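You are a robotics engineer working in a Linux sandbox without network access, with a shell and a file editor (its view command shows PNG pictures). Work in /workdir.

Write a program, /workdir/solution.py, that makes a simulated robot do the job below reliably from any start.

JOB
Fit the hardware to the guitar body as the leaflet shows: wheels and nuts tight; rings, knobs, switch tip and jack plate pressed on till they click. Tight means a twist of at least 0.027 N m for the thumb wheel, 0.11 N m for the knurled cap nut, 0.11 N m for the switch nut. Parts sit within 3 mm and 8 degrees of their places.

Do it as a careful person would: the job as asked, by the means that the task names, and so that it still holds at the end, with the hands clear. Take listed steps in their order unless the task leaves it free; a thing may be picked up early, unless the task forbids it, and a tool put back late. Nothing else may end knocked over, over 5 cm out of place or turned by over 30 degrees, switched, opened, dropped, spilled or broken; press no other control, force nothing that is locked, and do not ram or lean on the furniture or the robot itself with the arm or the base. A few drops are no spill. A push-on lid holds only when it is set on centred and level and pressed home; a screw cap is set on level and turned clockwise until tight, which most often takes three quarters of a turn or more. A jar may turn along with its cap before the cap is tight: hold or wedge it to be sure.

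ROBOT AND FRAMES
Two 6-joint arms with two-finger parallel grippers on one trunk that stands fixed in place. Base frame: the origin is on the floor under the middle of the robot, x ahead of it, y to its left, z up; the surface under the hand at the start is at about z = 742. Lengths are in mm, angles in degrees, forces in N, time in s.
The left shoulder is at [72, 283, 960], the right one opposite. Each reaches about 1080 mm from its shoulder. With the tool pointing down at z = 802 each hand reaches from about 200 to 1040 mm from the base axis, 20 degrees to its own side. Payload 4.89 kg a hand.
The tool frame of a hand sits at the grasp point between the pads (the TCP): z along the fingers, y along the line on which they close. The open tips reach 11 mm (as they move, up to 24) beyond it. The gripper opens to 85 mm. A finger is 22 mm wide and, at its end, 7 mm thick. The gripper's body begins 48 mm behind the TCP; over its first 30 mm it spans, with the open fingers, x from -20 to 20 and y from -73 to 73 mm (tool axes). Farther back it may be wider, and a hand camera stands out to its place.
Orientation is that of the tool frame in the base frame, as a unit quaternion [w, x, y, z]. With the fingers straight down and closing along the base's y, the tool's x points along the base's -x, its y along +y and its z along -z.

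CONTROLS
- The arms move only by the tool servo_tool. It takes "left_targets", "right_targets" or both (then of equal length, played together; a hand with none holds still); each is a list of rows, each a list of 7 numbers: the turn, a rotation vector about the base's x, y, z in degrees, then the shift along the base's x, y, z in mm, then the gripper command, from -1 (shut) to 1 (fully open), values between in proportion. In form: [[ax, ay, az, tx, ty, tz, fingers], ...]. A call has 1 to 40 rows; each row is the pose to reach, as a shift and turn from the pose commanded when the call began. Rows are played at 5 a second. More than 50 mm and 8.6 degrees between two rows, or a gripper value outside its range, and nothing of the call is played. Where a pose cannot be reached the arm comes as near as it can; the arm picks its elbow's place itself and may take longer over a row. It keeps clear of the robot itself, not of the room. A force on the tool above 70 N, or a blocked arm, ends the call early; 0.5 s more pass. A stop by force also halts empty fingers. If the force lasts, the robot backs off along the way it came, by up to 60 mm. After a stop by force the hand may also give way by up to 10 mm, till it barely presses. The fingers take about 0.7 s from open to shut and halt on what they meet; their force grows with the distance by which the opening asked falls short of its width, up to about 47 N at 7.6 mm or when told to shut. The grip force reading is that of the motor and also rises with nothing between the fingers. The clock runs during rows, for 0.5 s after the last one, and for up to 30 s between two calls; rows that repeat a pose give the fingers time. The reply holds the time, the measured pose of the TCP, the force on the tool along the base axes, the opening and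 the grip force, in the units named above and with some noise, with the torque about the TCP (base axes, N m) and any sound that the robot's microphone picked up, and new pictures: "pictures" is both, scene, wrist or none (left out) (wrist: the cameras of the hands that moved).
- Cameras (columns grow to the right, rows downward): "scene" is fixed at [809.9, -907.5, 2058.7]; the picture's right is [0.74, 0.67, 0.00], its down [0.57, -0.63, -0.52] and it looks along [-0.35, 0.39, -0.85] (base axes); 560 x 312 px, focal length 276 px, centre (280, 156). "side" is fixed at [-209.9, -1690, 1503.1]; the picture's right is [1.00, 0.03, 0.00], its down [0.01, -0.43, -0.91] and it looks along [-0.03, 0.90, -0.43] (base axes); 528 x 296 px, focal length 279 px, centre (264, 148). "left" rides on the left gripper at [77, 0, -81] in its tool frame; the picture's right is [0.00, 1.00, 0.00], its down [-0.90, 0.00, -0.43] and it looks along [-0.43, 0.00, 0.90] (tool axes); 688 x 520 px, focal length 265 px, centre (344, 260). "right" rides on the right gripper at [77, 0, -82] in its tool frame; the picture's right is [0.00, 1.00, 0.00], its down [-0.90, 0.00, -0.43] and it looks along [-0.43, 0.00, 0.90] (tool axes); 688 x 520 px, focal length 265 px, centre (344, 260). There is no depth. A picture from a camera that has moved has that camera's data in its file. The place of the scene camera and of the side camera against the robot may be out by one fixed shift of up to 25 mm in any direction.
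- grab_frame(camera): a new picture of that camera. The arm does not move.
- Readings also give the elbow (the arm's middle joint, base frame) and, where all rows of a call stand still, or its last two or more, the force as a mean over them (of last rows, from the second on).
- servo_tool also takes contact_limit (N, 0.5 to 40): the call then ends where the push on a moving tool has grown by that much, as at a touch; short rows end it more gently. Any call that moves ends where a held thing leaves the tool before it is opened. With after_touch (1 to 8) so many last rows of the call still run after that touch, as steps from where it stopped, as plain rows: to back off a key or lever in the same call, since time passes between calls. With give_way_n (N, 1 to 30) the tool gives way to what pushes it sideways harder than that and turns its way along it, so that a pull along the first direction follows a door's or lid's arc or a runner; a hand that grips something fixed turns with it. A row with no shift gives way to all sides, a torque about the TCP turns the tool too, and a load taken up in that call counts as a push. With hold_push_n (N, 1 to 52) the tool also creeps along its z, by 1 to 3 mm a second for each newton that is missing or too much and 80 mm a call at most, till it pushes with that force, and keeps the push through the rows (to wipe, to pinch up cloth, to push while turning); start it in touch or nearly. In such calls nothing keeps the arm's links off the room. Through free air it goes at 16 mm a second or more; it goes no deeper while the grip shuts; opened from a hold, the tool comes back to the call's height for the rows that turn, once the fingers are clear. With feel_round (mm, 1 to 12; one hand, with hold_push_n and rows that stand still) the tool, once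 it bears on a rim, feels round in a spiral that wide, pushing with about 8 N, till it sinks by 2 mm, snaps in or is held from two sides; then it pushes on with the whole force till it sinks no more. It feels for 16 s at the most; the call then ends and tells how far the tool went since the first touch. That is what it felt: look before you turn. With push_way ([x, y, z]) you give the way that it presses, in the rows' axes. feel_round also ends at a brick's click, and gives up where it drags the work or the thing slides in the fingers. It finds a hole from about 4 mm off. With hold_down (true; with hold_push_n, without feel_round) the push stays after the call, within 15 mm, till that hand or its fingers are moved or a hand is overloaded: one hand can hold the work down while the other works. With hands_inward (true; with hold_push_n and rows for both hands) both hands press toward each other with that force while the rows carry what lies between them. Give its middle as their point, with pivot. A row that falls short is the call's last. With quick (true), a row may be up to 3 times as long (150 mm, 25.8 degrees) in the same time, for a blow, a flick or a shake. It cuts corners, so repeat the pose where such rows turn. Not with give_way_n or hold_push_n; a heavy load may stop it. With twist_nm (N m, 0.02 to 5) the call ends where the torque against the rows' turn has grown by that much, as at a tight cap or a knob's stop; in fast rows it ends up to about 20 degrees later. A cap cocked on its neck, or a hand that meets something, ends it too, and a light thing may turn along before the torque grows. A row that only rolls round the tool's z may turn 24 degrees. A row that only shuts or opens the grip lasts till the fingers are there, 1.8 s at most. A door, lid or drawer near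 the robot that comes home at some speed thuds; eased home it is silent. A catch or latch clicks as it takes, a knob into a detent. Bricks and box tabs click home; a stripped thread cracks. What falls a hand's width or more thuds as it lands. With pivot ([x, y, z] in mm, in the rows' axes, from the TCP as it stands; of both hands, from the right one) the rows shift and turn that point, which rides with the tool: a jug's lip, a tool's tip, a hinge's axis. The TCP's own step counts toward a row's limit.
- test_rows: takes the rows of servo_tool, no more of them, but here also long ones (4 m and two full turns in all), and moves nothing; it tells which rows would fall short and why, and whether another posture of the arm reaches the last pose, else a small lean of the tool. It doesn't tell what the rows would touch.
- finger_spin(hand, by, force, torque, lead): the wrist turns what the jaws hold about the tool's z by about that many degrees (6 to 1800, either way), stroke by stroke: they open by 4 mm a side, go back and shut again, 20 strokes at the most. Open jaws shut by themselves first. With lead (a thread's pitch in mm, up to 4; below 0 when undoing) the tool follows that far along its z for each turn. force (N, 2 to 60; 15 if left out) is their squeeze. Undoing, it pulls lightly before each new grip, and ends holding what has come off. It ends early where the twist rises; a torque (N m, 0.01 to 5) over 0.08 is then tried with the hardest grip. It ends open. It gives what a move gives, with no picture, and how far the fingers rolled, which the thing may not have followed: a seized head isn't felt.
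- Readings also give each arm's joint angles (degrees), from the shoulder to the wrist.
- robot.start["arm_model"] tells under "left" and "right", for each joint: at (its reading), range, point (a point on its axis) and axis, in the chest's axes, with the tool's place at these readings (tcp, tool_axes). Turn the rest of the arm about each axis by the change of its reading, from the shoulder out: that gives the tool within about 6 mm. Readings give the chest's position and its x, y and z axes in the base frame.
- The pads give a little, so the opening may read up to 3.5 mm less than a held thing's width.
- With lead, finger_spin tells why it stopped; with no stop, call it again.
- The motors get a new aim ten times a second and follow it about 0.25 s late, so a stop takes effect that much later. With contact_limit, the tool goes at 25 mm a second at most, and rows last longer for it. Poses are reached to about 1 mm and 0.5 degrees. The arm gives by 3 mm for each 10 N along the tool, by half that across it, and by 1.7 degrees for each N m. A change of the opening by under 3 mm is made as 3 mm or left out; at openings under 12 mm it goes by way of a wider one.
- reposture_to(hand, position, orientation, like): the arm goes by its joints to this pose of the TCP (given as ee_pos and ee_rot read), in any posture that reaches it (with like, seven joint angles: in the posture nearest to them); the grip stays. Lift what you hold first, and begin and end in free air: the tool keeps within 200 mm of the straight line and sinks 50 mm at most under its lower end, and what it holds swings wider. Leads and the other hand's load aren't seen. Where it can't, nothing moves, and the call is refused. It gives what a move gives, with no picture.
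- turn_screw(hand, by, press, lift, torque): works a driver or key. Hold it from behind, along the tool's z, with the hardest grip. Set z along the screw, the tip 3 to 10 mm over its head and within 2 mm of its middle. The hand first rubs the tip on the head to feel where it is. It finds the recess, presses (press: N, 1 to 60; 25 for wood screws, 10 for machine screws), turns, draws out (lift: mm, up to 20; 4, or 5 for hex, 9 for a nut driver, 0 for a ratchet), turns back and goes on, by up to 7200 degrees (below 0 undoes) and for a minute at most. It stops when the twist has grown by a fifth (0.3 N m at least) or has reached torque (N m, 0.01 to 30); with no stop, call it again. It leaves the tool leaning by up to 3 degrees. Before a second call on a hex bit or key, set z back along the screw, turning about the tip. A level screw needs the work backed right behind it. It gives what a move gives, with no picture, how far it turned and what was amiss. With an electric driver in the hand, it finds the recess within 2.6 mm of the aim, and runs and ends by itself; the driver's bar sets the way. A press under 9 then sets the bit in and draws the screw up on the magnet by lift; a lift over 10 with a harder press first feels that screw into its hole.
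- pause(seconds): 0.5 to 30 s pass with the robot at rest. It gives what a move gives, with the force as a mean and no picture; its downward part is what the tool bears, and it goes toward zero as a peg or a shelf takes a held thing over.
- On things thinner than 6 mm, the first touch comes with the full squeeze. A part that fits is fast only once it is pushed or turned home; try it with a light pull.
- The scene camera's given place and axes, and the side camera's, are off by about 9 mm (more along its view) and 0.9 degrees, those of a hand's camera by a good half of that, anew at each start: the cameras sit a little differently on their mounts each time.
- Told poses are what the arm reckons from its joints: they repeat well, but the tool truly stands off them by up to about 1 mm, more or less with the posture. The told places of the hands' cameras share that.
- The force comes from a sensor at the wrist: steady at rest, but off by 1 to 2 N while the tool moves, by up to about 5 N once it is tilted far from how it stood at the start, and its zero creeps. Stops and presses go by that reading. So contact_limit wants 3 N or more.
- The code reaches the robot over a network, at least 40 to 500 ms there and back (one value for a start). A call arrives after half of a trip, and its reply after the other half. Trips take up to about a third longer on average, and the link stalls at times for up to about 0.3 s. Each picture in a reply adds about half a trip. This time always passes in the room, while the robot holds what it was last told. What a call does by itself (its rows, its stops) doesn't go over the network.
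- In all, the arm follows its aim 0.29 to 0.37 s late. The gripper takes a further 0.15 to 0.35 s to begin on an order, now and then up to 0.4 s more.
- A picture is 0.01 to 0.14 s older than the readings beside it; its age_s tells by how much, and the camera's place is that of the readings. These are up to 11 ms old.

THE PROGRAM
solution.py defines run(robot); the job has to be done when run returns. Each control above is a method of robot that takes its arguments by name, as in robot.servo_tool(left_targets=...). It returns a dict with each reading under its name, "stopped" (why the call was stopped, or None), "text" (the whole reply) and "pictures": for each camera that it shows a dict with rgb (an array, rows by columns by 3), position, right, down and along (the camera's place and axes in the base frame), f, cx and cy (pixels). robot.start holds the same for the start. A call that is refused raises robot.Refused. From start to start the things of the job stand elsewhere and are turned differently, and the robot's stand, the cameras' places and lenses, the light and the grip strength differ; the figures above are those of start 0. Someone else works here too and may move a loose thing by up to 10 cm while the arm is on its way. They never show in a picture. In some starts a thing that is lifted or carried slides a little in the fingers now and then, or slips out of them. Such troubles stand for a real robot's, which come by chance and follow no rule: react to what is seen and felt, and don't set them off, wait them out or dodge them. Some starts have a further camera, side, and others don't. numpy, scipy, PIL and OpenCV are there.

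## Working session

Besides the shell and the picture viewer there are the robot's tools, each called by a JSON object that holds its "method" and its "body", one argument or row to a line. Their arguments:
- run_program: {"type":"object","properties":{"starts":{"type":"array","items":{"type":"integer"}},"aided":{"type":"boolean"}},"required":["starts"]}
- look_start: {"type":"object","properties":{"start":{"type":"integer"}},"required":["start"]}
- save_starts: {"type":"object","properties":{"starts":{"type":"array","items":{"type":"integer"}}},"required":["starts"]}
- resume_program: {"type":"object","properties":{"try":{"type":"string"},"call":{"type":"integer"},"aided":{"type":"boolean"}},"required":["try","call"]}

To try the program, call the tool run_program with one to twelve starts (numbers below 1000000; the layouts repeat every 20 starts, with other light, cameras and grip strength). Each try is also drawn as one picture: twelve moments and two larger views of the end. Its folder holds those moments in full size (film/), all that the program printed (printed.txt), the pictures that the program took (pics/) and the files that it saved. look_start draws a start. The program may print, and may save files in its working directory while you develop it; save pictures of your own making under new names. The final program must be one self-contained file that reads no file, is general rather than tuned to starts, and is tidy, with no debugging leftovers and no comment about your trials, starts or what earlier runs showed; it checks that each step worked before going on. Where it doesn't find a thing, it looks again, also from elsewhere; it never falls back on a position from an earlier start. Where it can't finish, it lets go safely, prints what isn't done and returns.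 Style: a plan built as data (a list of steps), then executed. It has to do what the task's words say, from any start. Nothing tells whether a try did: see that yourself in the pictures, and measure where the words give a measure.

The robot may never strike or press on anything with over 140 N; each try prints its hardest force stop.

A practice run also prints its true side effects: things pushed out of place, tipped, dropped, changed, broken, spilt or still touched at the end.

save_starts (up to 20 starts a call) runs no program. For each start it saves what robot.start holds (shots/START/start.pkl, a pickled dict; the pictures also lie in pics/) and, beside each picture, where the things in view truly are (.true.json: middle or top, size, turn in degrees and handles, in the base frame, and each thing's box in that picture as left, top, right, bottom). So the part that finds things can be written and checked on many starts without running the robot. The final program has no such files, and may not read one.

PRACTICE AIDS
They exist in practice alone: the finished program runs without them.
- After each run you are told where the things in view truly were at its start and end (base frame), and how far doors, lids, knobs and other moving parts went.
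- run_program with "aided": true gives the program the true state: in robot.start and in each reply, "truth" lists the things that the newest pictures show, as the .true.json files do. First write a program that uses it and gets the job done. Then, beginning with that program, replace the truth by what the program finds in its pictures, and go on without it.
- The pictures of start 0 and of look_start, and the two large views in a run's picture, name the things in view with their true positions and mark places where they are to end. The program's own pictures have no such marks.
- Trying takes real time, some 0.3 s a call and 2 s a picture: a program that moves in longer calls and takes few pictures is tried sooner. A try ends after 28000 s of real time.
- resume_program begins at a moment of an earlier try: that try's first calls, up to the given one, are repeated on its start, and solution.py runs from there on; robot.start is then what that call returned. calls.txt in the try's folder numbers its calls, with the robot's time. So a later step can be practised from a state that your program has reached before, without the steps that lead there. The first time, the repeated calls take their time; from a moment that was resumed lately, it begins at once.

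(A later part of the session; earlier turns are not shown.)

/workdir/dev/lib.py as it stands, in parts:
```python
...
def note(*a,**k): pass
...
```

{"method": "run_program", "body": {
  "starts": [100,101,102,103,104,105,106,107,108,109,110,111],
  "aided": true
}}

```text
start 100: the program ran to its end; ended at 222 s after 110 calls; force stops 0; side effects: none; picture: runs/012_start100/film.png
truly, at the start (base frame, mm): white pickup middle [871.0, 343.0, 755.0], turned 14.0 degrees; black pickup middle [569.0, 362.0, 769.0], turned -46.0 degrees; wide silver pickup middle [482.0, 201.0, 762.0], turned -6.0 degrees; guitar bridge middle [602.0, 256.0, 768.0], turned 4.0 degrees; tailpiece middle [552.0, 253.0, 769.0], turned 4.0 degrees; switch washer middle [587.0, -412.0, 763.0], turned -86.0 degrees; narrow pickup ring middle [792.0, 328.0, 765.0], turned 4.0 degrees; narrow pickup ring middle [734.0, 325.0, 765.0], turned 4.0 degrees; wide pickup ring middle [668.0, 321.0, 765.0], turned 4.0 degrees; thumb wheel middle [579.0, -287.0, 765.0], turned -86.0 degrees; knurled cap nut middle [641.0, -283.0, 770.0], turned -86.0 degrees; thumb wheel middle [583.0, -350.0, 765.0], turned -86.0 degrees; knurled cap nut middle [645.0, -346.0, 770.0], turned -86.0 degrees; black knob middle [704.0, -279.0, 770.0], turned -86.0 degrees; black knob middle [708.0, -342.0, 770.0], turned -86.0 degrees; cream knob middle [767.0, -275.0, 770.0], turned -86.0 degrees
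truly, at the end (base frame, mm): white pickup middle [871.0, 343.0, 755.0], turned 14.0 degrees; black pickup middle [569.0, 362.0, 769.0], turned -46.0 degrees; wide silver pickup middle [482.0, 201.0, 762.0], turned -6.0 degrees; guitar bridge middle [602.0, 256.0, 768.0], turned 4.0 degrees; tailpiece middle [552.0, 253.0, 769.0], turned 4.0 degrees; switch washer middle [587.0, -412.0, 763.0], turned -86.0 degrees; narrow pickup ring middle [792.0, 328.0, 765.0], turned 4.0 degrees; narrow pickup ring middle [734.0, 325.0, 765.0], turned 4.0 degrees; wide pickup ring middle [668.0, 321.0, 765.0], turned 4.0 degrees; thumb wheel middle [579.0, -287.0, 765.0], turned -86.0 degrees; knurled cap nut middle [641.0, -283.0, 770.0], turned -86.0 degrees; thumb wheel middle [583.0, -350.0, 765.0], turned -86.0 degrees; knurled cap nut middle [645.0, -346.0, 770.0], turned -86.0 degrees; black knob middle [704.0, -279.0, 770.0], turned -86.0 degrees; black knob middle [708.0, -342.0, 770.0], turned -86.0 degrees; cream knob middle [767.0, -275.0, 770.0], turned -86.0 degrees

start 101: the program ran to its end; ended at 210 s after 108 calls; force stops 0; side effects: none; picture: runs/012_start101/film.png
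truly, at the start (base frame, mm): white pickup middle [858.0, 256.0, 757.0], turned -94.0 degrees; black pickup middle [857.0, 175.0, 749.0], turned 7.0 degrees; wide silver pickup middle [547.0, 279.0, 763.0], turned 167.0 degrees; guitar bridge middle [593.0, 186.0, 762.0], turned -6.0 degrees; tailpiece middle [542.0, 191.0, 762.0], turned -6.0 degrees; switch washer middle [466.0, -486.0, 757.0], turned -96.0 degrees; narrow pickup ring middle [797.0, 228.0, 759.0], turned -6.0 degrees; narrow pickup ring middle [738.0, 234.0, 759.0], turned -6.0 degrees; wide pickup ring middle [671.0, 241.0, 759.0], turned -6.0 degrees; thumb wheel middle [479.0, -358.0, 759.0], turned -96.0 degrees; knurled cap nut middle [543.0, -365.0, 763.0], turned -96.0 degrees; thumb wheel middle [473.0, -422.0, 759.0], turned -96.0 degrees; knurled cap nut middle [537.0, -428.0, 763.0], turned -96.0 degrees; black knob middle [607.0, -371.0, 764.0], turned -96.0 degrees; black knob middle [601.0, -435.0, 764.0], turned -96.0 degrees; cream knob middle [671.0, -378.0, 764.0], turned -96.0 degrees
truly, at the end (base frame, mm): white pickup middle [858.0, 256.0, 757.0], turned -94.0 degrees; wide silver pickup middle [547.0, 279.0, 763.0], turned 167.0 degrees; guitar bridge middle [593.0, 186.0, 762.0], turned -6.0 degrees; tailpiece middle [542.0, 191.0, 762.0], turned -6.0 degrees; switch washer middle [466.0, -486.0, 757.0], turned -96.0 degrees; narrow pickup ring middle [738.0, 234.0, 759.0], turned -6.0 degrees; wide pickup ring middle [671.0, 241.0, 759.0], turned -6.0 degrees; thumb wheel middle [479.0, -358.0, 759.0], turned -96.0 degrees; knurled cap nut middle [543.0, -365.0, 763.0], turned -96.0 degrees; thumb wheel middle [473.0, -422.0, 759.0], turned -96.0 degrees; knurled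 cap nut middle [537.0, -428.0, 763.0], turned -96.0 degrees; black knob middle [607.0, -371.0, 764.0], turned -96.0 degrees; switch nut middle [530.0, -492.0, 759.0], turned -96.0 degrees; switch tip middle [594.0, -499.0, 764.0], turned -96.0 degrees; jack plate middle [664.0, -571.0, 745.0], turned 33.0 degrees; folded red t-shirt middle [461.0, 526.0, 765.0], turned -95.0 degrees

start 102: the program ran to its end; ended at 226 s after 108 calls; force stops 0; side effects: none; picture: runs/012_start102/film.png
truly, at the start (base frame, mm): white pickup middle [586.0, 306.0, 761.0], turned -83.0 degrees; black pickup middle [474.0, 185.0, 748.0], turned 4.0 degrees; wide silver pickup middle [760.0, 182.0, 761.0], turned 66.0 degrees; guitar bridge middle [598.0, 202.0, 760.0], turned 1.0 degrees; tailpiece middle [550.0, 202.0, 761.0], turned 1.0 degrees; switch washer middle [553.0, -437.0, 756.0], turned -89.0 degrees; narrow pickup ring middle [783.0, 263.0, 757.0], turned 1.0 degrees; narrow pickup ring middle [728.0, 262.0, 757.0], turned 1.0 degrees; wide pickup ring middle [664.0, 262.0, 757.0], turned 1.0 degrees; thumb wheel middle [551.0, -316.0, 757.0], turned -89.0 degrees; knurled cap nut middle [611.0, -316.0, 762.0], turned -89.0 degrees; thumb wheel middle [552.0, -377.0, 757.0], turned -89.0 degrees; knurled cap nut middle [612.0, -376.0, 762.0], turned -89.0 degrees; black knob middle [671.0, -315.0, 763.0], turned -89.0 degrees; black knob middle [672.0, -375.0, 763.0], turned -89.0 degrees; cream knob middle [732.0, -314.0, 763.0], turned -89.0 degrees
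truly, at the end (base frame, mm): white pickup middle [586.0, 306.0, 761.0], turned -83.0 degrees; black pickup middle [474.0, 185.0, 748.0], turned 4.0 degrees; wide silver pickup middle [760.0, 182.0, 761.0], turned 66.0 degrees; guitar bridge middle [598.0, 202.0, 760.0], turned 1.0 degrees; tailpiece middle [550.0, 202.0, 761.0], turned 1.0 degrees; switch washer middle [553.0, -437.0, 756.0], turned -89.0 degrees; narrow pickup ring middle [783.0, 263.0, 757.0], turned 1.0 degrees; narrow pickup ring middle [728.0, 262.0, 757.0], turned 1.0 degrees; wide pickup ring middle [664.0, 262.0, 757.0], turned 1.0 degrees; thumb wheel middle [551.0, -316.0, 757.0], turned -89.0 degrees; knurled cap nut middle [611.0, -316.0, 762.0], turned -89.0 degrees; thumb wheel middle [552.0, -377.0, 757.0], turned -89.0 degrees; knurled cap nut middle [612.0, -376.0, 762.0], turned -89.0 degrees; black knob middle [671.0, -315.0, 763.0], turned -89.0 degrees; black knob middle [672.0, -375.0, 763.0], turned -89.0 degrees; cream knob middle [732.0, -314.0, 763.0], turned -89.0 degrees

start 103: the program ran to its end; ended at 204 s after 108 calls; force stops 0; side effects: none; picture: runs/012_start103/film.png
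truly, at the start (base frame, mm): white pickup middle [992.0, 244.0, 748.0], turned -89.0 degrees; black pickup middle [583.0, 227.0, 744.0], turned -134.0 degrees; wide silver pickup middle [824.0, 218.0, 761.0], turned -151.0 degrees; guitar bridge middle [712.0, 267.0, 760.0], turned 4.0 degrees; tailpiece middle [664.0, 263.0, 761.0], turned 4.0 degrees; switch washer middle [700.0, -375.0, 756.0], turned -86.0 degrees; narrow pickup ring middle [894.0, 337.0, 757.0], turned 4.0 degrees; narrow pickup ring middle [838.0, 333.0, 757.0], turned 4.0 degrees; wide pickup ring middle [775.0, 329.0, 757.0], turned 4.0 degrees; thumb wheel middle [692.0, -255.0, 757.0], turned -86.0 degrees; knurled cap nut middle [752.0, -251.0, 762.0], turned -86.0 degrees; thumb wheel middle [696.0, -315.0, 757.0], turned -86.0 degrees; knurled cap nut middle [756.0, -311.0, 762.0], turned -86.0 degrees; black knob middle [812.0, -247.0, 762.0], turned -86.0 degrees; black knob middle [816.0, -307.0, 762.0], turned -86.0 degrees; cream knob middle [872.0, -243.0, 762.0], turned -86.0 degrees
truly, at the end (base frame, mm): white pickup middle [992.0, 244.0, 748.0], turned -89.0 degrees; black pickup middle [583.0, 227.0, 744.0], turned -134.0 degrees; wide silver pickup middle [824.0, 218.0, 761.0], turned -151.0 degrees; guitar bridge middle [712.0, 267.0, 760.0], turned 4.0 degrees; tailpiece middle [664.0, 263.0, 761.0], turned 4.0 degrees; switch washer middle [700.0, -375.0, 756.0], turned -86.0 degrees; narrow pickup ring middle [894.0, 337.0, 757.0], turned 4.0 degrees; narrow pickup ring middle [838.0, 333.0, 757.0], turned 4.0 degrees; wide pickup ring middle [775.0, 329.0, 757.0], turned 4.0 degrees; thumb wheel middle [692.0, -255.0, 757.0], turned -86.0 degrees; knurled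 cap nut middle [752.0, -251.0, 762.0], turned -86.0 degrees; thumb wheel middle [696.0, -315.0, 757.0], turned -86.0 degrees; knurled cap nut middle [756.0, -311.0, 762.0], turned -86.0 degrees; black knob middle [812.0, -247.0, 762.0], turned -86.0 degrees; black knob middle [816.0, -307.0, 762.0], turned -86.0 degrees; cream knob middle [872.0, -243.0, 762.0], turned -86.0 degrees

start 104: the program ran to its end; ended at 250 s after 110 calls; force stops 0; side effects: none; picture: runs/012_start104/film.png
truly, at the start (base frame, mm): white pickup middle [850.0, 256.0, 747.0], turned 179.0 degrees; black pickup middle [714.0, 339.0, 742.0], turned 65.0 degrees; wide silver pickup middle [549.0, 288.0, 761.0], turned -41.0 degrees; guitar bridge middle [587.0, 198.0, 760.0], turned -3.0 degrees; tailpiece middle [536.0, 201.0, 761.0], turned -3.0 degrees; switch washer middle [491.0, -473.0, 755.0], turned -93.0 degrees; narrow pickup ring middle [787.0, 248.0, 757.0], turned -3.0 degrees; narrow pickup ring middle [728.0, 251.0, 757.0], turned -3.0 degrees; wide pickup ring middle [661.0, 255.0, 757.0], turned -3.0 degrees; thumb wheel middle [498.0, -346.0, 757.0], turned -93.0 degrees; knurled cap nut middle [561.0, -350.0, 761.0], turned -93.0 degrees; thumb wheel middle [494.0, -410.0, 757.0], turned -93.0 degrees; knurled cap nut middle [558.0, -413.0, 761.0], turned -93.0 degrees; black knob middle [625.0, -354.0, 762.0], turned -93.0 degrees; black knob middle [621.0, -417.0, 762.0], turned -93.0 degrees; cream knob middle [688.0, -357.0, 762.0], turned -93.0 degrees
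truly, at the end (base frame, mm): white pickup middle [850.0, 256.0, 747.0], turned 179.0 degrees; black pickup middle [714.0, 339.0, 742.0], turned 65.0 degrees; wide silver pickup middle [549.0, 288.0, 761.0], turned -41.0 degrees; guitar bridge middle [587.0, 198.0, 760.0], turned -3.0 degrees; tailpiece middle [536.0, 201.0, 761.0], turned -3.0 degrees; switch washer middle [491.0, -473.0, 755.0], turned -93.0 degrees; narrow pickup ring middle [787.0, 248.0, 757.0], turned -3.0 degrees; narrow pickup ring middle [728.0, 251.0, 757.0], turned -3.0 degrees; wide pickup ring middle [661.0, 255.0, 757.0], turned -3.0 degrees; thumb wheel middle [498.0, -346.0, 757.0], turned -93.0 degrees; knurled cap nut middle [561.0, -350.0, 761.0], turned -93.0 degrees; thumb wheel middle [494.0, -410.0, 757.0], turned -93.0 degrees; knurled cap nut middle [558.0, -413.0, 761.0], turned -93.0 degrees; black knob middle [625.0, -354.0, 762.0], turned -93.0 degrees; cream knob middle [685.0, -421.0, 762.0], turned -93.0 degrees; switch nut middle [554.0, -477.0, 757.0], turned -93.0 degrees

start 105: the program ran to its end; ended at 191 s after 87 calls; force stops 1, the hardest at 123 N; side effects: none; picture: runs/012_start105/film.png
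truly, at the start (base frame, mm): white pickup middle [771.0, -426.0, 762.0], turned -156.0 degrees; black pickup middle [654.0, -345.0, 767.0], turned 102.0 degrees; wide silver pickup middle [543.0, -138.0, 760.0], turned -30.0 degrees; guitar bridge middle [608.0, -246.0, 766.0], turned -38.0 degrees; tailpiece middle [570.0, -216.0, 767.0], turned -38.0 degrees; switch washer middle [167.0, -720.0, 762.0], turned -128.0 degrees; narrow pickup ring middle [793.0, -315.0, 763.0], turned -38.0 degrees; narrow pickup ring middle [748.0, -281.0, 763.0], turned -38.0 degrees; wide pickup ring middle [698.0, -241.0, 763.0], turned -38.0 degrees; thumb wheel middle [242.0, -624.0, 763.0], turned -128.0 degrees; knurled cap nut middle [290.0, -662.0, 768.0], turned -128.0 degrees; thumb wheel middle [204.0, -672.0, 763.0], turned -128.0 degrees; knurled cap nut middle [252.0, -709.0, 768.0], turned -128.0 degrees; black knob middle [338.0, -699.0, 768.0], turned -128.0 degrees; black knob middle [300.0, -747.0, 768.0], turned -128.0 degrees; cream knob middle [385.0, -736.0, 768.0], turned -128.0 degrees
truly, at the end (base frame, mm): white pickup middle [771.0, -426.0, 762.0], turned -156.0 degrees; black pickup middle [654.0, -345.0, 767.0], turned 102.0 degrees; wide silver pickup middle [543.0, -138.0, 760.0], turned -30.0 degrees; guitar bridge middle [608.0, -246.0, 766.0], turned -38.0 degrees; tailpiece middle [570.0, -216.0, 767.0], turned -38.0 degrees; switch washer middle [167.0, -720.0, 762.0], turned -128.0 degrees; narrow pickup ring middle [793.0, -315.0, 763.0], turned -38.0 degrees; narrow pickup ring middle [748.0, -281.0, 763.0], turned -38.0 degrees; wide pickup ring middle [698.0, -241.0, 763.0], turned -38.0 degrees; knurled cap nut middle [290.0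, -662.0, 768.0], turned -128.0 degrees; thumb wheel middle [204.0, -672.0, 763.0], turned -128.0 degrees; knurled cap nut middle [252.0, -709.0, 768.0], turned -128.0 degrees; black knob middle [338.0, -699.0, 768.0], turned -128.0 degrees; black knob middle [300.0, -747.0, 768.0], turned -128.0 degrees; cream knob middle [385.0, -736.0, 768.0], turned -128.0 degrees; cream knob middle [348.0, -784.0, 768.0], turned -128.0 degrees

start 106: the program ran to its end; ended at 208 s after 108 calls; force stops 0; side effects: none; picture: runs/012_start106/film.png
truly, at the start (base frame, mm): white pickup middle [731.0, 379.0, 762.0], turned -139.0 degrees; black pickup middle [517.0, 165.0, 758.0], turned -12.0 degrees; wide silver pickup middle [590.0, 310.0, 776.0], turned -59.0 degrees; guitar bridge middle [645.0, 227.0, 775.0], turned 6.0 degrees; tailpiece middle [595.0, 222.0, 775.0], turned 6.0 degrees; switch washer middle [655.0, -436.0, 770.0], turned -84.0 degrees; narrow pickup ring middle [830.0, 306.0, 772.0], turned 6.0 degrees; narrow pickup ring middle [773.0, 301.0, 772.0], turned 6.0 degrees; wide pickup ring middle [707.0, 294.0, 772.0], turned 6.0 degrees; thumb wheel middle [642.0, -312.0, 772.0], turned -84.0 degrees; knurled cap nut middle [704.0, -306.0, 776.0], turned -84.0 degrees; thumb wheel middle [648.0, -374.0, 772.0], turned -84.0 degrees; knurled cap nut middle [710.0, -368.0, 776.0], turned -84.0 degrees; black knob middle [766.0, -300.0, 777.0], turned -84.0 degrees; black knob middle [772.0, -362.0, 777.0], turned -84.0 degrees; cream knob middle [828.0, -294.0, 777.0], turned -84.0 degrees
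truly, at the end (base frame, mm): white pickup middle [731.0, 379.0, 762.0], turned -139.0 degrees; black pickup middle [517.0, 165.0, 758.0], turned -12.0 degrees; wide silver pickup middle [590.0, 310.0, 776.0], turned -59.0 degrees; guitar bridge middle [645.0, 227.0, 775.0], turned 6.0 degrees; tailpiece middle [595.0, 222.0, 775.0], turned 6.0 degrees; switch washer middle [655.0, -436.0, 770.0], turned -84.0 degrees; narrow pickup ring middle [830.0, 306.0, 772.0], turned 6.0 degrees; narrow pickup ring middle [773.0, 301.0, 772.0], turned 6.0 degrees; wide pickup ring middle [707.0, 294.0, 772.0], turned 6.0 degrees; thumb wheel middle [642.0, -312.0, 772.0], turned -84.0 degrees; knurled cap nut middle [704.0, -306.0, 776.0], turned -84.0 degrees; thumb wheel middle [648.0, -374.0, 772.0], turned -84.0 degrees; knurled cap nut middle [710.0, -368.0, 776.0], turned -84.0 degrees; black knob middle [766.0, -300.0, 777.0], turned -84.0 degrees; black knob middle [772.0, -362.0, 777.0], turned -84.0 degrees; cream knob middle [828.0, -294.0, 777.0], turned -84.0 degrees

start 107: the program ran to its end; ended at 181 s after 87 calls; force stops 0; side effects: none; picture: runs/012_start107/film.png
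truly, at the start (base frame, mm): white pickup middle [856.0, -361.0, 766.0], turned -158.0 degrees; black pickup middle [674.0, -55.0, 771.0], turned 39.0 degrees; wide silver pickup middle [773.0, -300.0, 771.0], turned -46.0 degrees; guitar bridge middle [691.0, -166.0, 770.0], turned -39.0 degrees; tailpiece middle [650.0, -134.0, 771.0], turned -39.0 degrees; switch washer middle [218.0, -665.0, 765.0], turned -129.0 degrees; narrow pickup ring middle [886.0, -241.0, 767.0], turned -39.0 degrees; narrow pickup ring middle [839.0, -204.0, 767.0], turned -39.0 degrees; wide pickup ring middle [785.0, -161.0, 767.0], turned -39.0 degrees; thumb wheel middle [299.0, -564.0, 767.0], turned -129.0 degrees; knurled cap nut middle [349.0, -605.0, 772.0], turned -129.0 degrees; thumb wheel middle [258.0, -615.0, 767.0], turned -129.0 degrees; knurled cap nut middle [309.0, -655.0, 772.0], turned -129.0 degrees; black knob middle [400.0, -645.0, 772.0], turned -129.0 degrees; black knob middle [359.0, -695.0, 772.0], turned -129.0 degrees; cream knob middle [410.0, -735.0, 772.0], turned -129.0 degrees
truly, at the end (base frame, mm): white pickup middle [856.0, -361.0, 766.0], turned -158.0 degrees; black pickup middle [674.0, -55.0, 771.0], turned 39.0 degrees; wide silver pickup middle [773.0, -300.0, 771.0], turned -46.0 degrees; guitar bridge middle [691.0, -166.0, 770.0], turned -39.0 degrees; tailpiece middle [650.0, -134.0, 771.0], turned -39.0 degrees; switch washer middle [218.0, -665.0, 765.0], turned -129.0 degrees; narrow pickup ring middle [886.0, -241.0, 767.0], turned -39.0 degrees; narrow pickup ring middle [839.0, -204.0, 767.0], turned -39.0 degrees; wide pickup ring middle [785.0, -161.0, 767.0], turned -39.0 degrees; knurled cap nut middle [349.0,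 -605.0, 772.0], turned -129.0 degrees; thumb wheel middle [258.0, -615.0, 767.0], turned -129.0 degrees; knurled cap nut middle [309.0, -655.0, 772.0], turned -129.0 degrees; black knob middle [400.0, -645.0, 772.0], turned -129.0 degrees; black knob middle [359.0, -695.0, 772.0], turned -129.0 degrees; cream knob middle [450.0, -685.0, 772.0], turned -129.0 degrees; cream knob middle [410.0, -735.0, 772.0], turned -129.0 degrees

start 108: the program ran to its end; ended at 203 s after 108 calls; force stops 0; side effects: none; picture: runs/012_start108/film.png
truly, at the start (base frame, mm): white pickup middle [821.0, 235.0, 758.0], turned 105.0 degrees; black pickup middle [890.0, 326.0, 745.0], turned 107.0 degrees; wide silver pickup middle [709.0, 209.0, 758.0], turned 3.0 degrees; guitar bridge middle [639.0, 250.0, 757.0], turned 3.0 degrees; tailpiece middle [590.0, 247.0, 758.0], turned 3.0 degrees; switch washer middle [619.0, -398.0, 752.0], turned -87.0 degrees; narrow pickup ring middle [824.0, 319.0, 754.0], turned 3.0 degrees; narrow pickup ring middle [768.0, 316.0, 754.0], turned 3.0 degrees; wide pickup ring middle [703.0, 313.0, 754.0], turned 3.0 degrees; thumb wheel middle [612.0, -277.0, 754.0], turned -87.0 degrees; knurled cap nut middle [673.0, -273.0, 759.0], turned -87.0 degrees; thumb wheel middle [616.0, -337.0, 754.0], turned -87.0 degrees; knurled cap nut middle [676.0, -334.0, 759.0], turned -87.0 degrees; black knob middle [734.0, -270.0, 759.0], turned -87.0 degrees; black knob middle [737.0, -331.0, 759.0], turned -87.0 degrees; cream knob middle [795.0, -267.0, 759.0], turned -87.0 degrees
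truly, at the end (base frame, mm): white pickup middle [821.0, 235.0, 758.0], turned 105.0 degrees; black pickup middle [890.0, 326.0, 745.0], turned 107.0 degrees; wide silver pickup middle [709.0, 209.0, 758.0], turned 3.0 degrees; guitar bridge middle [639.0, 250.0, 757.0], turned 3.0 degrees; tailpiece middle [590.0, 247.0, 758.0], turned 3.0 degrees; switch washer middle [619.0, -398.0, 752.0], turned -87.0 degrees; narrow pickup ring middle [824.0, 319.0, 754.0], turned 3.0 degrees; narrow pickup ring middle [768.0, 316.0, 754.0], turned 3.0 degrees; wide pickup ring middle [703.0, 313.0, 754.0], turned 3.0 degrees; thumb wheel middle [612.0, -277.0, 754.0], turned -87.0 degrees; knurled cap nut middle [673.0, -273.0, 759.0], turned -87.0 degrees; thumb wheel middle [616.0, -337.0, 754.0], turned -87.0 degrees; knurled cap nut middle [676.0, -334.0, 759.0], turned -87.0 degrees; black knob middle [734.0, -270.0, 759.0], turned -87.0 degrees; black knob middle [737.0, -331.0, 759.0], turned -87.0 degrees; cream knob middle [795.0, -267.0, 759.0], turned -87.0 degrees

start 109: the program ran to its end; ended at 232 s after 107 calls; force stops 0; side effects: none; picture: runs/012_start109/film.png
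truly, at the start (base frame, mm): white pickup middle [815.0, 259.0, 765.0], turned 5.0 degrees; black pickup middle [888.0, 337.0, 752.0], turned -55.0 degrees; wide silver pickup middle [717.0, 233.0, 765.0], turned -51.0 degrees; guitar bridge middle [622.0, 288.0, 764.0], turned 5.0 degrees; tailpiece middle [573.0, 284.0, 765.0], turned 5.0 degrees; switch washer middle [623.0, -367.0, 759.0], turned -85.0 degrees; narrow pickup ring middle [806.0, 364.0, 761.0], turned 5.0 degrees; narrow pickup ring middle [750.0, 359.0, 761.0], turned 5.0 degrees; wide pickup ring middle [685.0, 353.0, 761.0], turned 5.0 degrees; thumb wheel middle [612.0, -244.0, 761.0], turned -85.0 degrees; knurled cap nut middle [674.0, -239.0, 766.0], turned -85.0 degrees; thumb wheel middle [618.0, -305.0, 761.0], turned -85.0 degrees; knurled cap nut middle [679.0, -300.0, 766.0], turned -85.0 degrees; black knob middle [735.0, -234.0, 766.0], turned -85.0 degrees; black knob middle [740.0, -295.0, 766.0], turned -85.0 degrees; cream knob middle [796.0, -228.0, 766.0], turned -85.0 degrees
truly, at the end (base frame, mm): white pickup middle [805.0, 231.0, 765.0], turned 4.0 degrees; black pickup middle [888.0, 337.0, 752.0], turned -55.0 degrees; wide silver pickup middle [717.0, 233.0, 765.0], turned -51.0 degrees; guitar bridge middle [622.0, 288.0, 764.0], turned 5.0 degrees; tailpiece middle [573.0, 284.0, 765.0], turned 5.0 degrees; switch washer middle [623.0, -367.0, 759.0], turned -85.0 degrees; narrow pickup ring middle [806.0, 364.0, 761.0], turned 5.0 degrees; narrow pickup ring middle [750.0, 359.0, 761.0], turned 5.0 degrees; wide pickup ring middle [685.0, 353.0, 761.0], turned 5.0 degrees; thumb wheel middle [612.0, -244.0, 761.0], turned -85.0 degrees; knurled cap nut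 middle [674.0, -239.0, 766.0], turned -85.0 degrees; thumb wheel middle [618.0, -305.0, 761.0], turned -85.0 degrees; knurled cap nut middle [679.0, -300.0, 766.0], turned -85.0 degrees; black knob middle [735.0, -234.0, 766.0], turned -85.0 degrees; black knob middle [740.0, -295.0, 766.0], turned -85.0 degrees; cream knob middle [796.0, -228.0, 766.0], turned -85.0 degrees

start 110: the program ran to its end; ended at 193 s after 101 calls; force stops 0; side effects: none; picture: runs/012_start110/film.png
truly, at the start (base frame, mm): white pickup middle [858.0, 247.0, 750.0], turned -3.0 degrees; black pickup middle [881.0, 301.0, 754.0], turned -65.0 degrees; wide silver pickup middle [544.0, 371.0, 768.0], turned -16.0 degrees; guitar bridge middle [602.0, 269.0, 767.0], turned 0.0 degrees; tailpiece middle [553.0, 269.0, 767.0], turned 0.0 degrees; switch washer middle [550.0, -383.0, 762.0], turned -90.0 degrees; narrow pickup ring middle [792.0, 330.0, 764.0], turned 0.0 degrees; narrow pickup ring middle [735.0, 330.0, 764.0], turned 0.0 degrees; wide pickup ring middle [670.0, 329.0, 764.0], turned 0.0 degrees; thumb wheel middle [550.0, -260.0, 764.0], turned -90.0 degrees; knurled cap nut middle [611.0, -260.0, 768.0], turned -90.0 degrees; thumb wheel middle [550.0, -322.0, 764.0], turned -90.0 degrees; knurled cap nut middle [611.0, -321.0, 768.0], turned -90.0 degrees; black knob middle [672.0, -260.0, 769.0], turned -90.0 degrees; black knob middle [673.0, -321.0, 769.0], turned -90.0 degrees; cream knob middle [734.0, -259.0, 769.0], turned -90.0 degrees
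truly, at the end (base frame, mm): wide silver pickup middle [544.0, 371.0, 768.0], turned -16.0 degrees; guitar bridge middle [602.0, 269.0, 767.0], turned 0.0 degrees; tailpiece middle [553.0, 269.0, 767.0], turned 0.0 degrees; switch washer middle [550.0, -383.0, 762.0], turned -90.0 degrees; narrow pickup ring middle [735.0, 330.0, 764.0], turned 0.0 degrees; wide pickup ring middle [670.0, 329.0, 764.0], turned 0.0 degrees; thumb wheel middle [550.0, -260.0, 764.0], turned -90.0 degrees; knurled cap nut middle [611.0, -260.0, 768.0], turned -90.0 degrees; thumb wheel middle [550.0, -322.0, 764.0], turned -90.0 degrees; knurled cap nut middle [611.0, -321.0, 768.0], turned -90.0 degrees; black knob middle [672.0, -260.0, 769.0], turned -90.0 degrees; black knob middle [673.0, -321.0, 769.0], turned -90.0 degrees; cream knob middle [734.0, -259.0, 769.0], turned -90.0 degrees; switch nut middle [612.0, -383.0, 764.0], turned -90.0 degrees; switch tip middle [673.0, -382.0, 769.0], turned -90.0 degrees; jack plate middle [815.0, -433.0, 750.0], turned -158.0 degrees

start 111: the program ran to its end; ended at 232 s after 108 calls; force stops 0; side effects: none; picture: runs/012_start111/film.png
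truly, at the start (base frame, mm): white pickup middle [799.0, 316.0, 752.0], turned -51.0 degrees; black pickup middle [632.0, 113.0, 766.0], turned 73.0 degrees; wide silver pickup middle [840.0, 192.0, 752.0], turned -163.0 degrees; guitar bridge middle [579.0, 179.0, 765.0], turned -2.0 degrees; tailpiece middle [529.0, 181.0, 765.0], turned -2.0 degrees; switch washer middle [494.0, -475.0, 760.0], turned -92.0 degrees; narrow pickup ring middle [772.0, 230.0, 762.0], turned -2.0 degrees; narrow pickup ring middle [715.0, 233.0, 762.0], turned -2.0 degrees; wide pickup ring middle [650.0, 236.0, 762.0], turned -2.0 degrees; thumb wheel middle [499.0, -351.0, 762.0], turned -92.0 degrees; knurled cap nut middle [561.0, -354.0, 766.0], turned -92.0 degrees; thumb wheel middle [497.0, -413.0, 762.0], turned -92.0 degrees; knurled cap nut middle [558.0, -415.0, 766.0], turned -92.0 degrees; black knob middle [623.0, -356.0, 767.0], turned -92.0 degrees; black knob middle [620.0, -418.0, 767.0], turned -92.0 degrees; cream knob middle [685.0, -359.0, 767.0], turned -92.0 degrees
truly, at the end (base frame, mm): white pickup middle [799.0, 316.0, 752.0], turned -51.0 degrees; black pickup middle [632.0, 113.0, 766.0], turned 73.0 degrees; wide silver pickup middle [840.0, 192.0, 752.0], turned -163.0 degrees; guitar bridge middle [579.0, 179.0, 765.0], turned -2.0 degrees; tailpiece middle [529.0, 181.0, 765.0], turned -2.0 degrees; switch washer middle [494.0, -475.0, 760.0], turned -92.0 degrees; narrow pickup ring middle [772.0, 230.0, 762.0], turned -2.0 degrees; narrow pickup ring middle [715.0, 233.0, 762.0], turned -2.0 degrees; wide pickup ring middle [650.0, 236.0, 762.0], turned -2.0 degrees; thumb wheel middle [499.0, -351.0, 762.0], turned -92.0 degrees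; knurled cap nut middle [561.0, -354.0, 766.0], turned -92.0 degrees; thumb wheel middle [497.0, -413.0, 762.0], turned -92.0 degrees; knurled cap nut middle [558.0, -415.0, 766.0], turned -92.0 degrees; black knob middle [623.0, -356.0, 767.0], turned -92.0 degrees; black knob middle [620.0, -418.0, 767.0], turned -92.0 degrees; cream knob middle [685.0, -359.0, 767.0], turned -92.0 degrees
```

```bash
cd /workdir
for n in runs/012*; do grep -E 'stop|short|heard|force' $n/log.txt | grep -v 'changed by as much' | cut -c1-420 | sed "s|^|${n:14} |"; done; grep -B6 -A4 -E 'force on the tool (rose|was|exc|above)|70 N' runs/012_start105/log.txt | cut -c1-140 | head -30; ls -l --time-style=full-iso runs/012*/start.pkl runs/012*/log.txt | awk '{print substr($7,1,8),substr($9,15)}' | tr '\n' ' '
```

```text
105   . 42.4 r [ 425.6 -473.5  817.5] [  0.    0.1 -29.8] F [-0.9 -0.2  3.9] M [0.04 0.09 0.  ] w 0.0 35.9 stops so far: 1, the hardest at 123 N stopped in row 2 (right hand): the force on the tool passed its limit at 123 N (the readings are from after the stop); the commanded pose is now the measured one
105   . 45.1 r [ 425.6 -473.5  817.5] [  0.    0.  -29.8] F [ 0.  -0.5  3.9] M [0.06 0.09 0.  ] w 0.0 36.1 stops so far: 1, the hardest at 123 N
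105   . 46.4 r [ 425.8 -473.8  866.3] [  0.1   0.  -29.8] F [ 0.   0.1 -0.3] M [-0.03 -0.02 -0.02] w 0.0 35.7 stops so far: 1, the hardest at 123 N
105   . 48.9 r [ 425.8 -473.7  866.2] [  0.1   0.1 -29.8] F [ 0.   0.  -0.4] M [-0.01 -0.01 -0.02] w 85.0 0.1 stops so far: 1, the hardest at 123 N
105   . 52.0 r [ 249.5 -691.5  895.6] [ -0.1   0.  -79. ] F [ 0.7  0.4 -0.8] M [-0.06  0.11 -0.01] w 85.0 0.0 stops so far: 1, the hardest at 123 N
105   . 54.8 r [ 140.1 -778.1  895.7] [ -0.1  -0.  -98.8] F [ 1.  -0.2  0. ] M [ 0.04  0.13 -0.01] w 85.0 0.0 stops so far: 1, the hardest at 123 N
105   . 57.8 r [ 319.  -824.7  895.9] [  0.   -0.2 -73.7] F [-0.1 -0.4 -0.5] M [ 0.03 -0.02  0.  ] w 85.0 0.0 stops so far: 1, the hardest at 123 N
105   . 60.7 r [ 396.  -970.8  895.4] [  0.1   0.1 -70.6] F [0.2 0.4 0.3] M [-0.07  0.04  0.  ] w 85.0 0.0 stops so far: 1, the hardest at 123 N
105   . 64.0 r [ 431.3 -890.8  896.1] [   0.3   -0.1 -124.8] F [-0.4  0.5 -0.5] M [-0.07 -0.08  0.  ] w 85.0 0.2 stops so far: 1, the hardest at 123 N
105   . 68.1 r [ 234.8 -711.3  826.4] [  0.1   0.  -32.3] F [ 0.6  0.5 -0.4] M [-0.06  0.06  0.  ] w 85.0 0.1 stops so far: 1, the hardest at 123 N
105   . 72.5 r [ 234.8 -711.3  826.4] [  -0.    -0.  -132.4] F [ 0.8 -0.5  0.2] M [0.07 0.11 0.  ] w 85.0 0.0 stops so far: 1, the hardest at 123 N
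105   . 76.7 r [ 207.6 -772.8  825.7] [  0.1   0.1 -37.9] F [1.1 0.3 0.1] M [-0.04  0.17  0.  ] w 85.0 0.1 stops so far: 1, the hardest at 123 N
105   . 81.1 r [ 207.7 -772.7  825.7] [   0.3    0.1 -137.7] F [-0.1  0.2 -0.3] M [-0.03  0.    0.  ] w 85.0 0.0 stops so far: 1, the hardest at 123 N
105   . 86.5 r [ 359.2 -824.9  827.9] [-0.1  0.2 19.3] F [ 0.2 -0.2 -0.1] M [0.02 0.03 0.  ] w 85.0 0.0 stops so far: 1, the hardest at 123 N
105   . 88.3 r [ 381.9 -832.6  828.1] [ 0.2  0.1 43.3] F [ 0.4 -0.4 -0.2] M [0.06 0.06 0.01] w 85.0 0.0 stops so far: 1, the hardest at 123 N
105   . 92.9 r [ 382.4 -832.9  828.1] [  0.1   0.  -66.9] F [0.3 0.1 0.3] M [-0.03  0.04 -0.01] w 85.0 0.0 stops so far: 1, the hardest at 123 N
105   . 97.7 r [ 357.4 -833.5  827.5] [  -0.    -0.  -179.4] F [ 0.8 -0.2 -0.4] M [ 0.04  0.12 -0.01] w 85.0 0.0 stops so far: 1, the hardest at 123 N
105   . 103.0 r [ 517.3 -335.2  884.1] [ -0.3  -0.1 -25.1] F [ 0.5 -0.2 -0.2] M [ 0.02  0.06 -0.02] w 85.0 0.1 stops so far: 1, the hardest at 123 N
105   . 105.2 r [ 549.2 -235.3  896.3] [-0.1  0.2  5.7] F [ 0.8 -0.4 -0.9] M [ 0.04  0.11 -0.01] w 85.0 0.0 stops so far: 1, the hardest at 123 N
105   . 107.9 r [ 633.6 -123.1  895.8] [ 0.1  0.1 15.3] F [ 0.  -0.8 -0.5] M [ 0.12 -0.01  0.  ] w 85.0 0.1 stops so far: 1, the hardest at 123 N
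105   . 110.8 r [ 728.1 -281.8  896. ] [0.  0.  0.3] F [-0.4  0.3 -0.7] M [-0.04 -0.05 -0.02] w 85.0 0.0 stops so far: 1, the hardest at 123 N
105   . 113.8 r [ 889.4 -340.8  896.2] [ 0.   0.  -3.9] F [ 0.4 -0.4  0.2] M [0.06 0.05 0.  ] w 85.0 0.1 stops so far: 1, the hardest at 123 N
105   . 117.0 r [ 804.6 -396.2  895.6] [ 0.  -0.1 51.6] F [ 0.5  0.4 -0.3] M [-0.05  0.08  0.  ] w 85.0 0.0 stops so far: 1, the hardest at 123 N
105   . 120.5 r [ 583.4 -223.6  825.6] [ 0.  -0.1 56.7] F [-0.4  0.2 -0.2] M [-0.02 -0.08  0.  ] w 85.0 0.0 stops so far: 1, the hardest at 123 N
105   . 124.8 r [ 584.  -222.8  825.9] [ -0.1  -0.1 -43.1] F [-0.7  0.7  0.2] M [-0.1 -0.1  0. ] w 85.0 0.0 stops so far: 1, the hardest at 123 N
105   . 129.0 r [ 747.8 -272.1  825.9] [ 0.  -0.1 51.2] F [-0.2  0.2  0.1] M [-0.03 -0.02 -0.01] w 85.0 0.1 stops so far: 1, the hardest at 123 N
105   . 133.3 r [ 747.8 -272.   826. ] [  0.1  -0.2 -48.8] F [-0.1  0.6 -0.2] M [-0.1  -0.02 -0.01] w 85.0 0.0 stops so far: 1, the hardest at 123 N
105   . 139.1 r [ 846.2 -375.8  826.9] [  0.   -0.1 103.4] F [ 0.5  0.2 -0.2] M [-0.03  0.07  0.  ] w 85.0 0.0 stops so far: 1, the hardest at 123 N
105   . 144.1 r [ 720.6 -376.1  827.4] [ 0.1  0.1 -7.6] F [0.1 0.  0.3] M [-0.01  0.02  0.  ] w 85.0 0.1 stops so far: 1, the hardest at 123 N
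105   . 148.7 r [ 795.7 -400.8  826.9] [  -0.     0.3 -118.9] F [ 0.1  0.2 -0.6] M [-0.05  0.01 -0.01] w 85.0 0.1 stops so far: 1, the hardest at 123 N
105   . 154.0 r [ 694.4 -360.9  830.6] [ 0.  -0.2 40.4] F [ 0.5 -0.2 -0.1] M [ 0.04  0.08 -0.02] w 85.0 0.0 stops so far: 1, the hardest at 123 N
105   . 156.9 r [ 653.8 -344.6  831.9] [ -0.3  -0.1 104.2] F [ 0.3 -0.9 -0.1] M [ 0.13  0.06 -0.02] w 85.0 0.0 stops so far: 1, the hardest at 123 N
105   . 161.5 r [ 654.  -344.7  832. ] [-0.1 -0.1 -5.8] F [ 0.2  0.2 -0.1] M [-0.03  0.02 -0.01] w 85.0 0.0 stops so far: 1, the hardest at 123 N
105   . 166.1 r [ 654.1 -344.6  832. ] [   0.1   -0.  -115.7] F [ 1.1  0.6 -0.4] M [-0.09  0.15  0.  ] w 85.0 0.1 stops so far: 1, the hardest at 123 N
105   . 171.5 r [ 582.6 -211.1  827.5] [-0.1  0.  40.5] F [-0.4 -0.4 -0.4] M [ 0.07 -0.07  0.  ] w 85.0 0.2 stops so far: 1, the hardest at 123 N
105   . 174.9 r [ 543. -138.  825.] [  0.1   0.3 126.5] F [0.7 0.4 0.1] M [-0.06  0.09 -0.02] w 85.0 0.0 stops so far: 1, the hardest at 123 N
105   . 179.8 r [ 542.9 -137.9  825. ] [ 0.   0.  16.4] F [ 0.4 -0.4 -0.2] M [0.07 0.05 0.  ] w 85.0 0.0 stops so far: 1, the hardest at 123 N
105   . 184.3 r [ 543.  -137.8  825. ] [ -0.1   0.1 -93.6] F [ 0.1  0.1 -0.1] M [-0.02  0.01  0.  ] w 85.0 0.0 stops so far: 1, the hardest at 123 N
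105   . 190.8 r [   2.1 -811.9 1055.6] [0.2 0.1 0. ] F [0.  0.3 0.1] M [-0.04  0.   -0.01] w 85.0 0.0 stops so far: 1, the hardest at 123 N
08:12:36 100/log.txt 08:09:34 100/start.pkl 08:13:02 101/log.txt 08:10:10 101/start.pkl 08:12:59 102/log.txt 08:09:53 102/start.pkl 08:12:01 103/log.txt 08:09:16 103/start.pkl 08:12:57 104/log.txt 08:09:41 104/start.pkl 08:13:10 105/log.txt 08:10:43 105/start.pkl 08:13:46 106/log.txt 08:11:04 106/start.pkl 08:12:45 107/log.txt 08:10:23 107/start.pkl 08:13:07 108/log.txt 08:10:22 108/start.pkl 08:14:06 109/log.txt 08:11:08 109/start.pkl 08:12:20 110/log.txt 08:09:40 110/start.pkl 08:13:20 111/log.txt 08:10:17 111/start.pkl 
```

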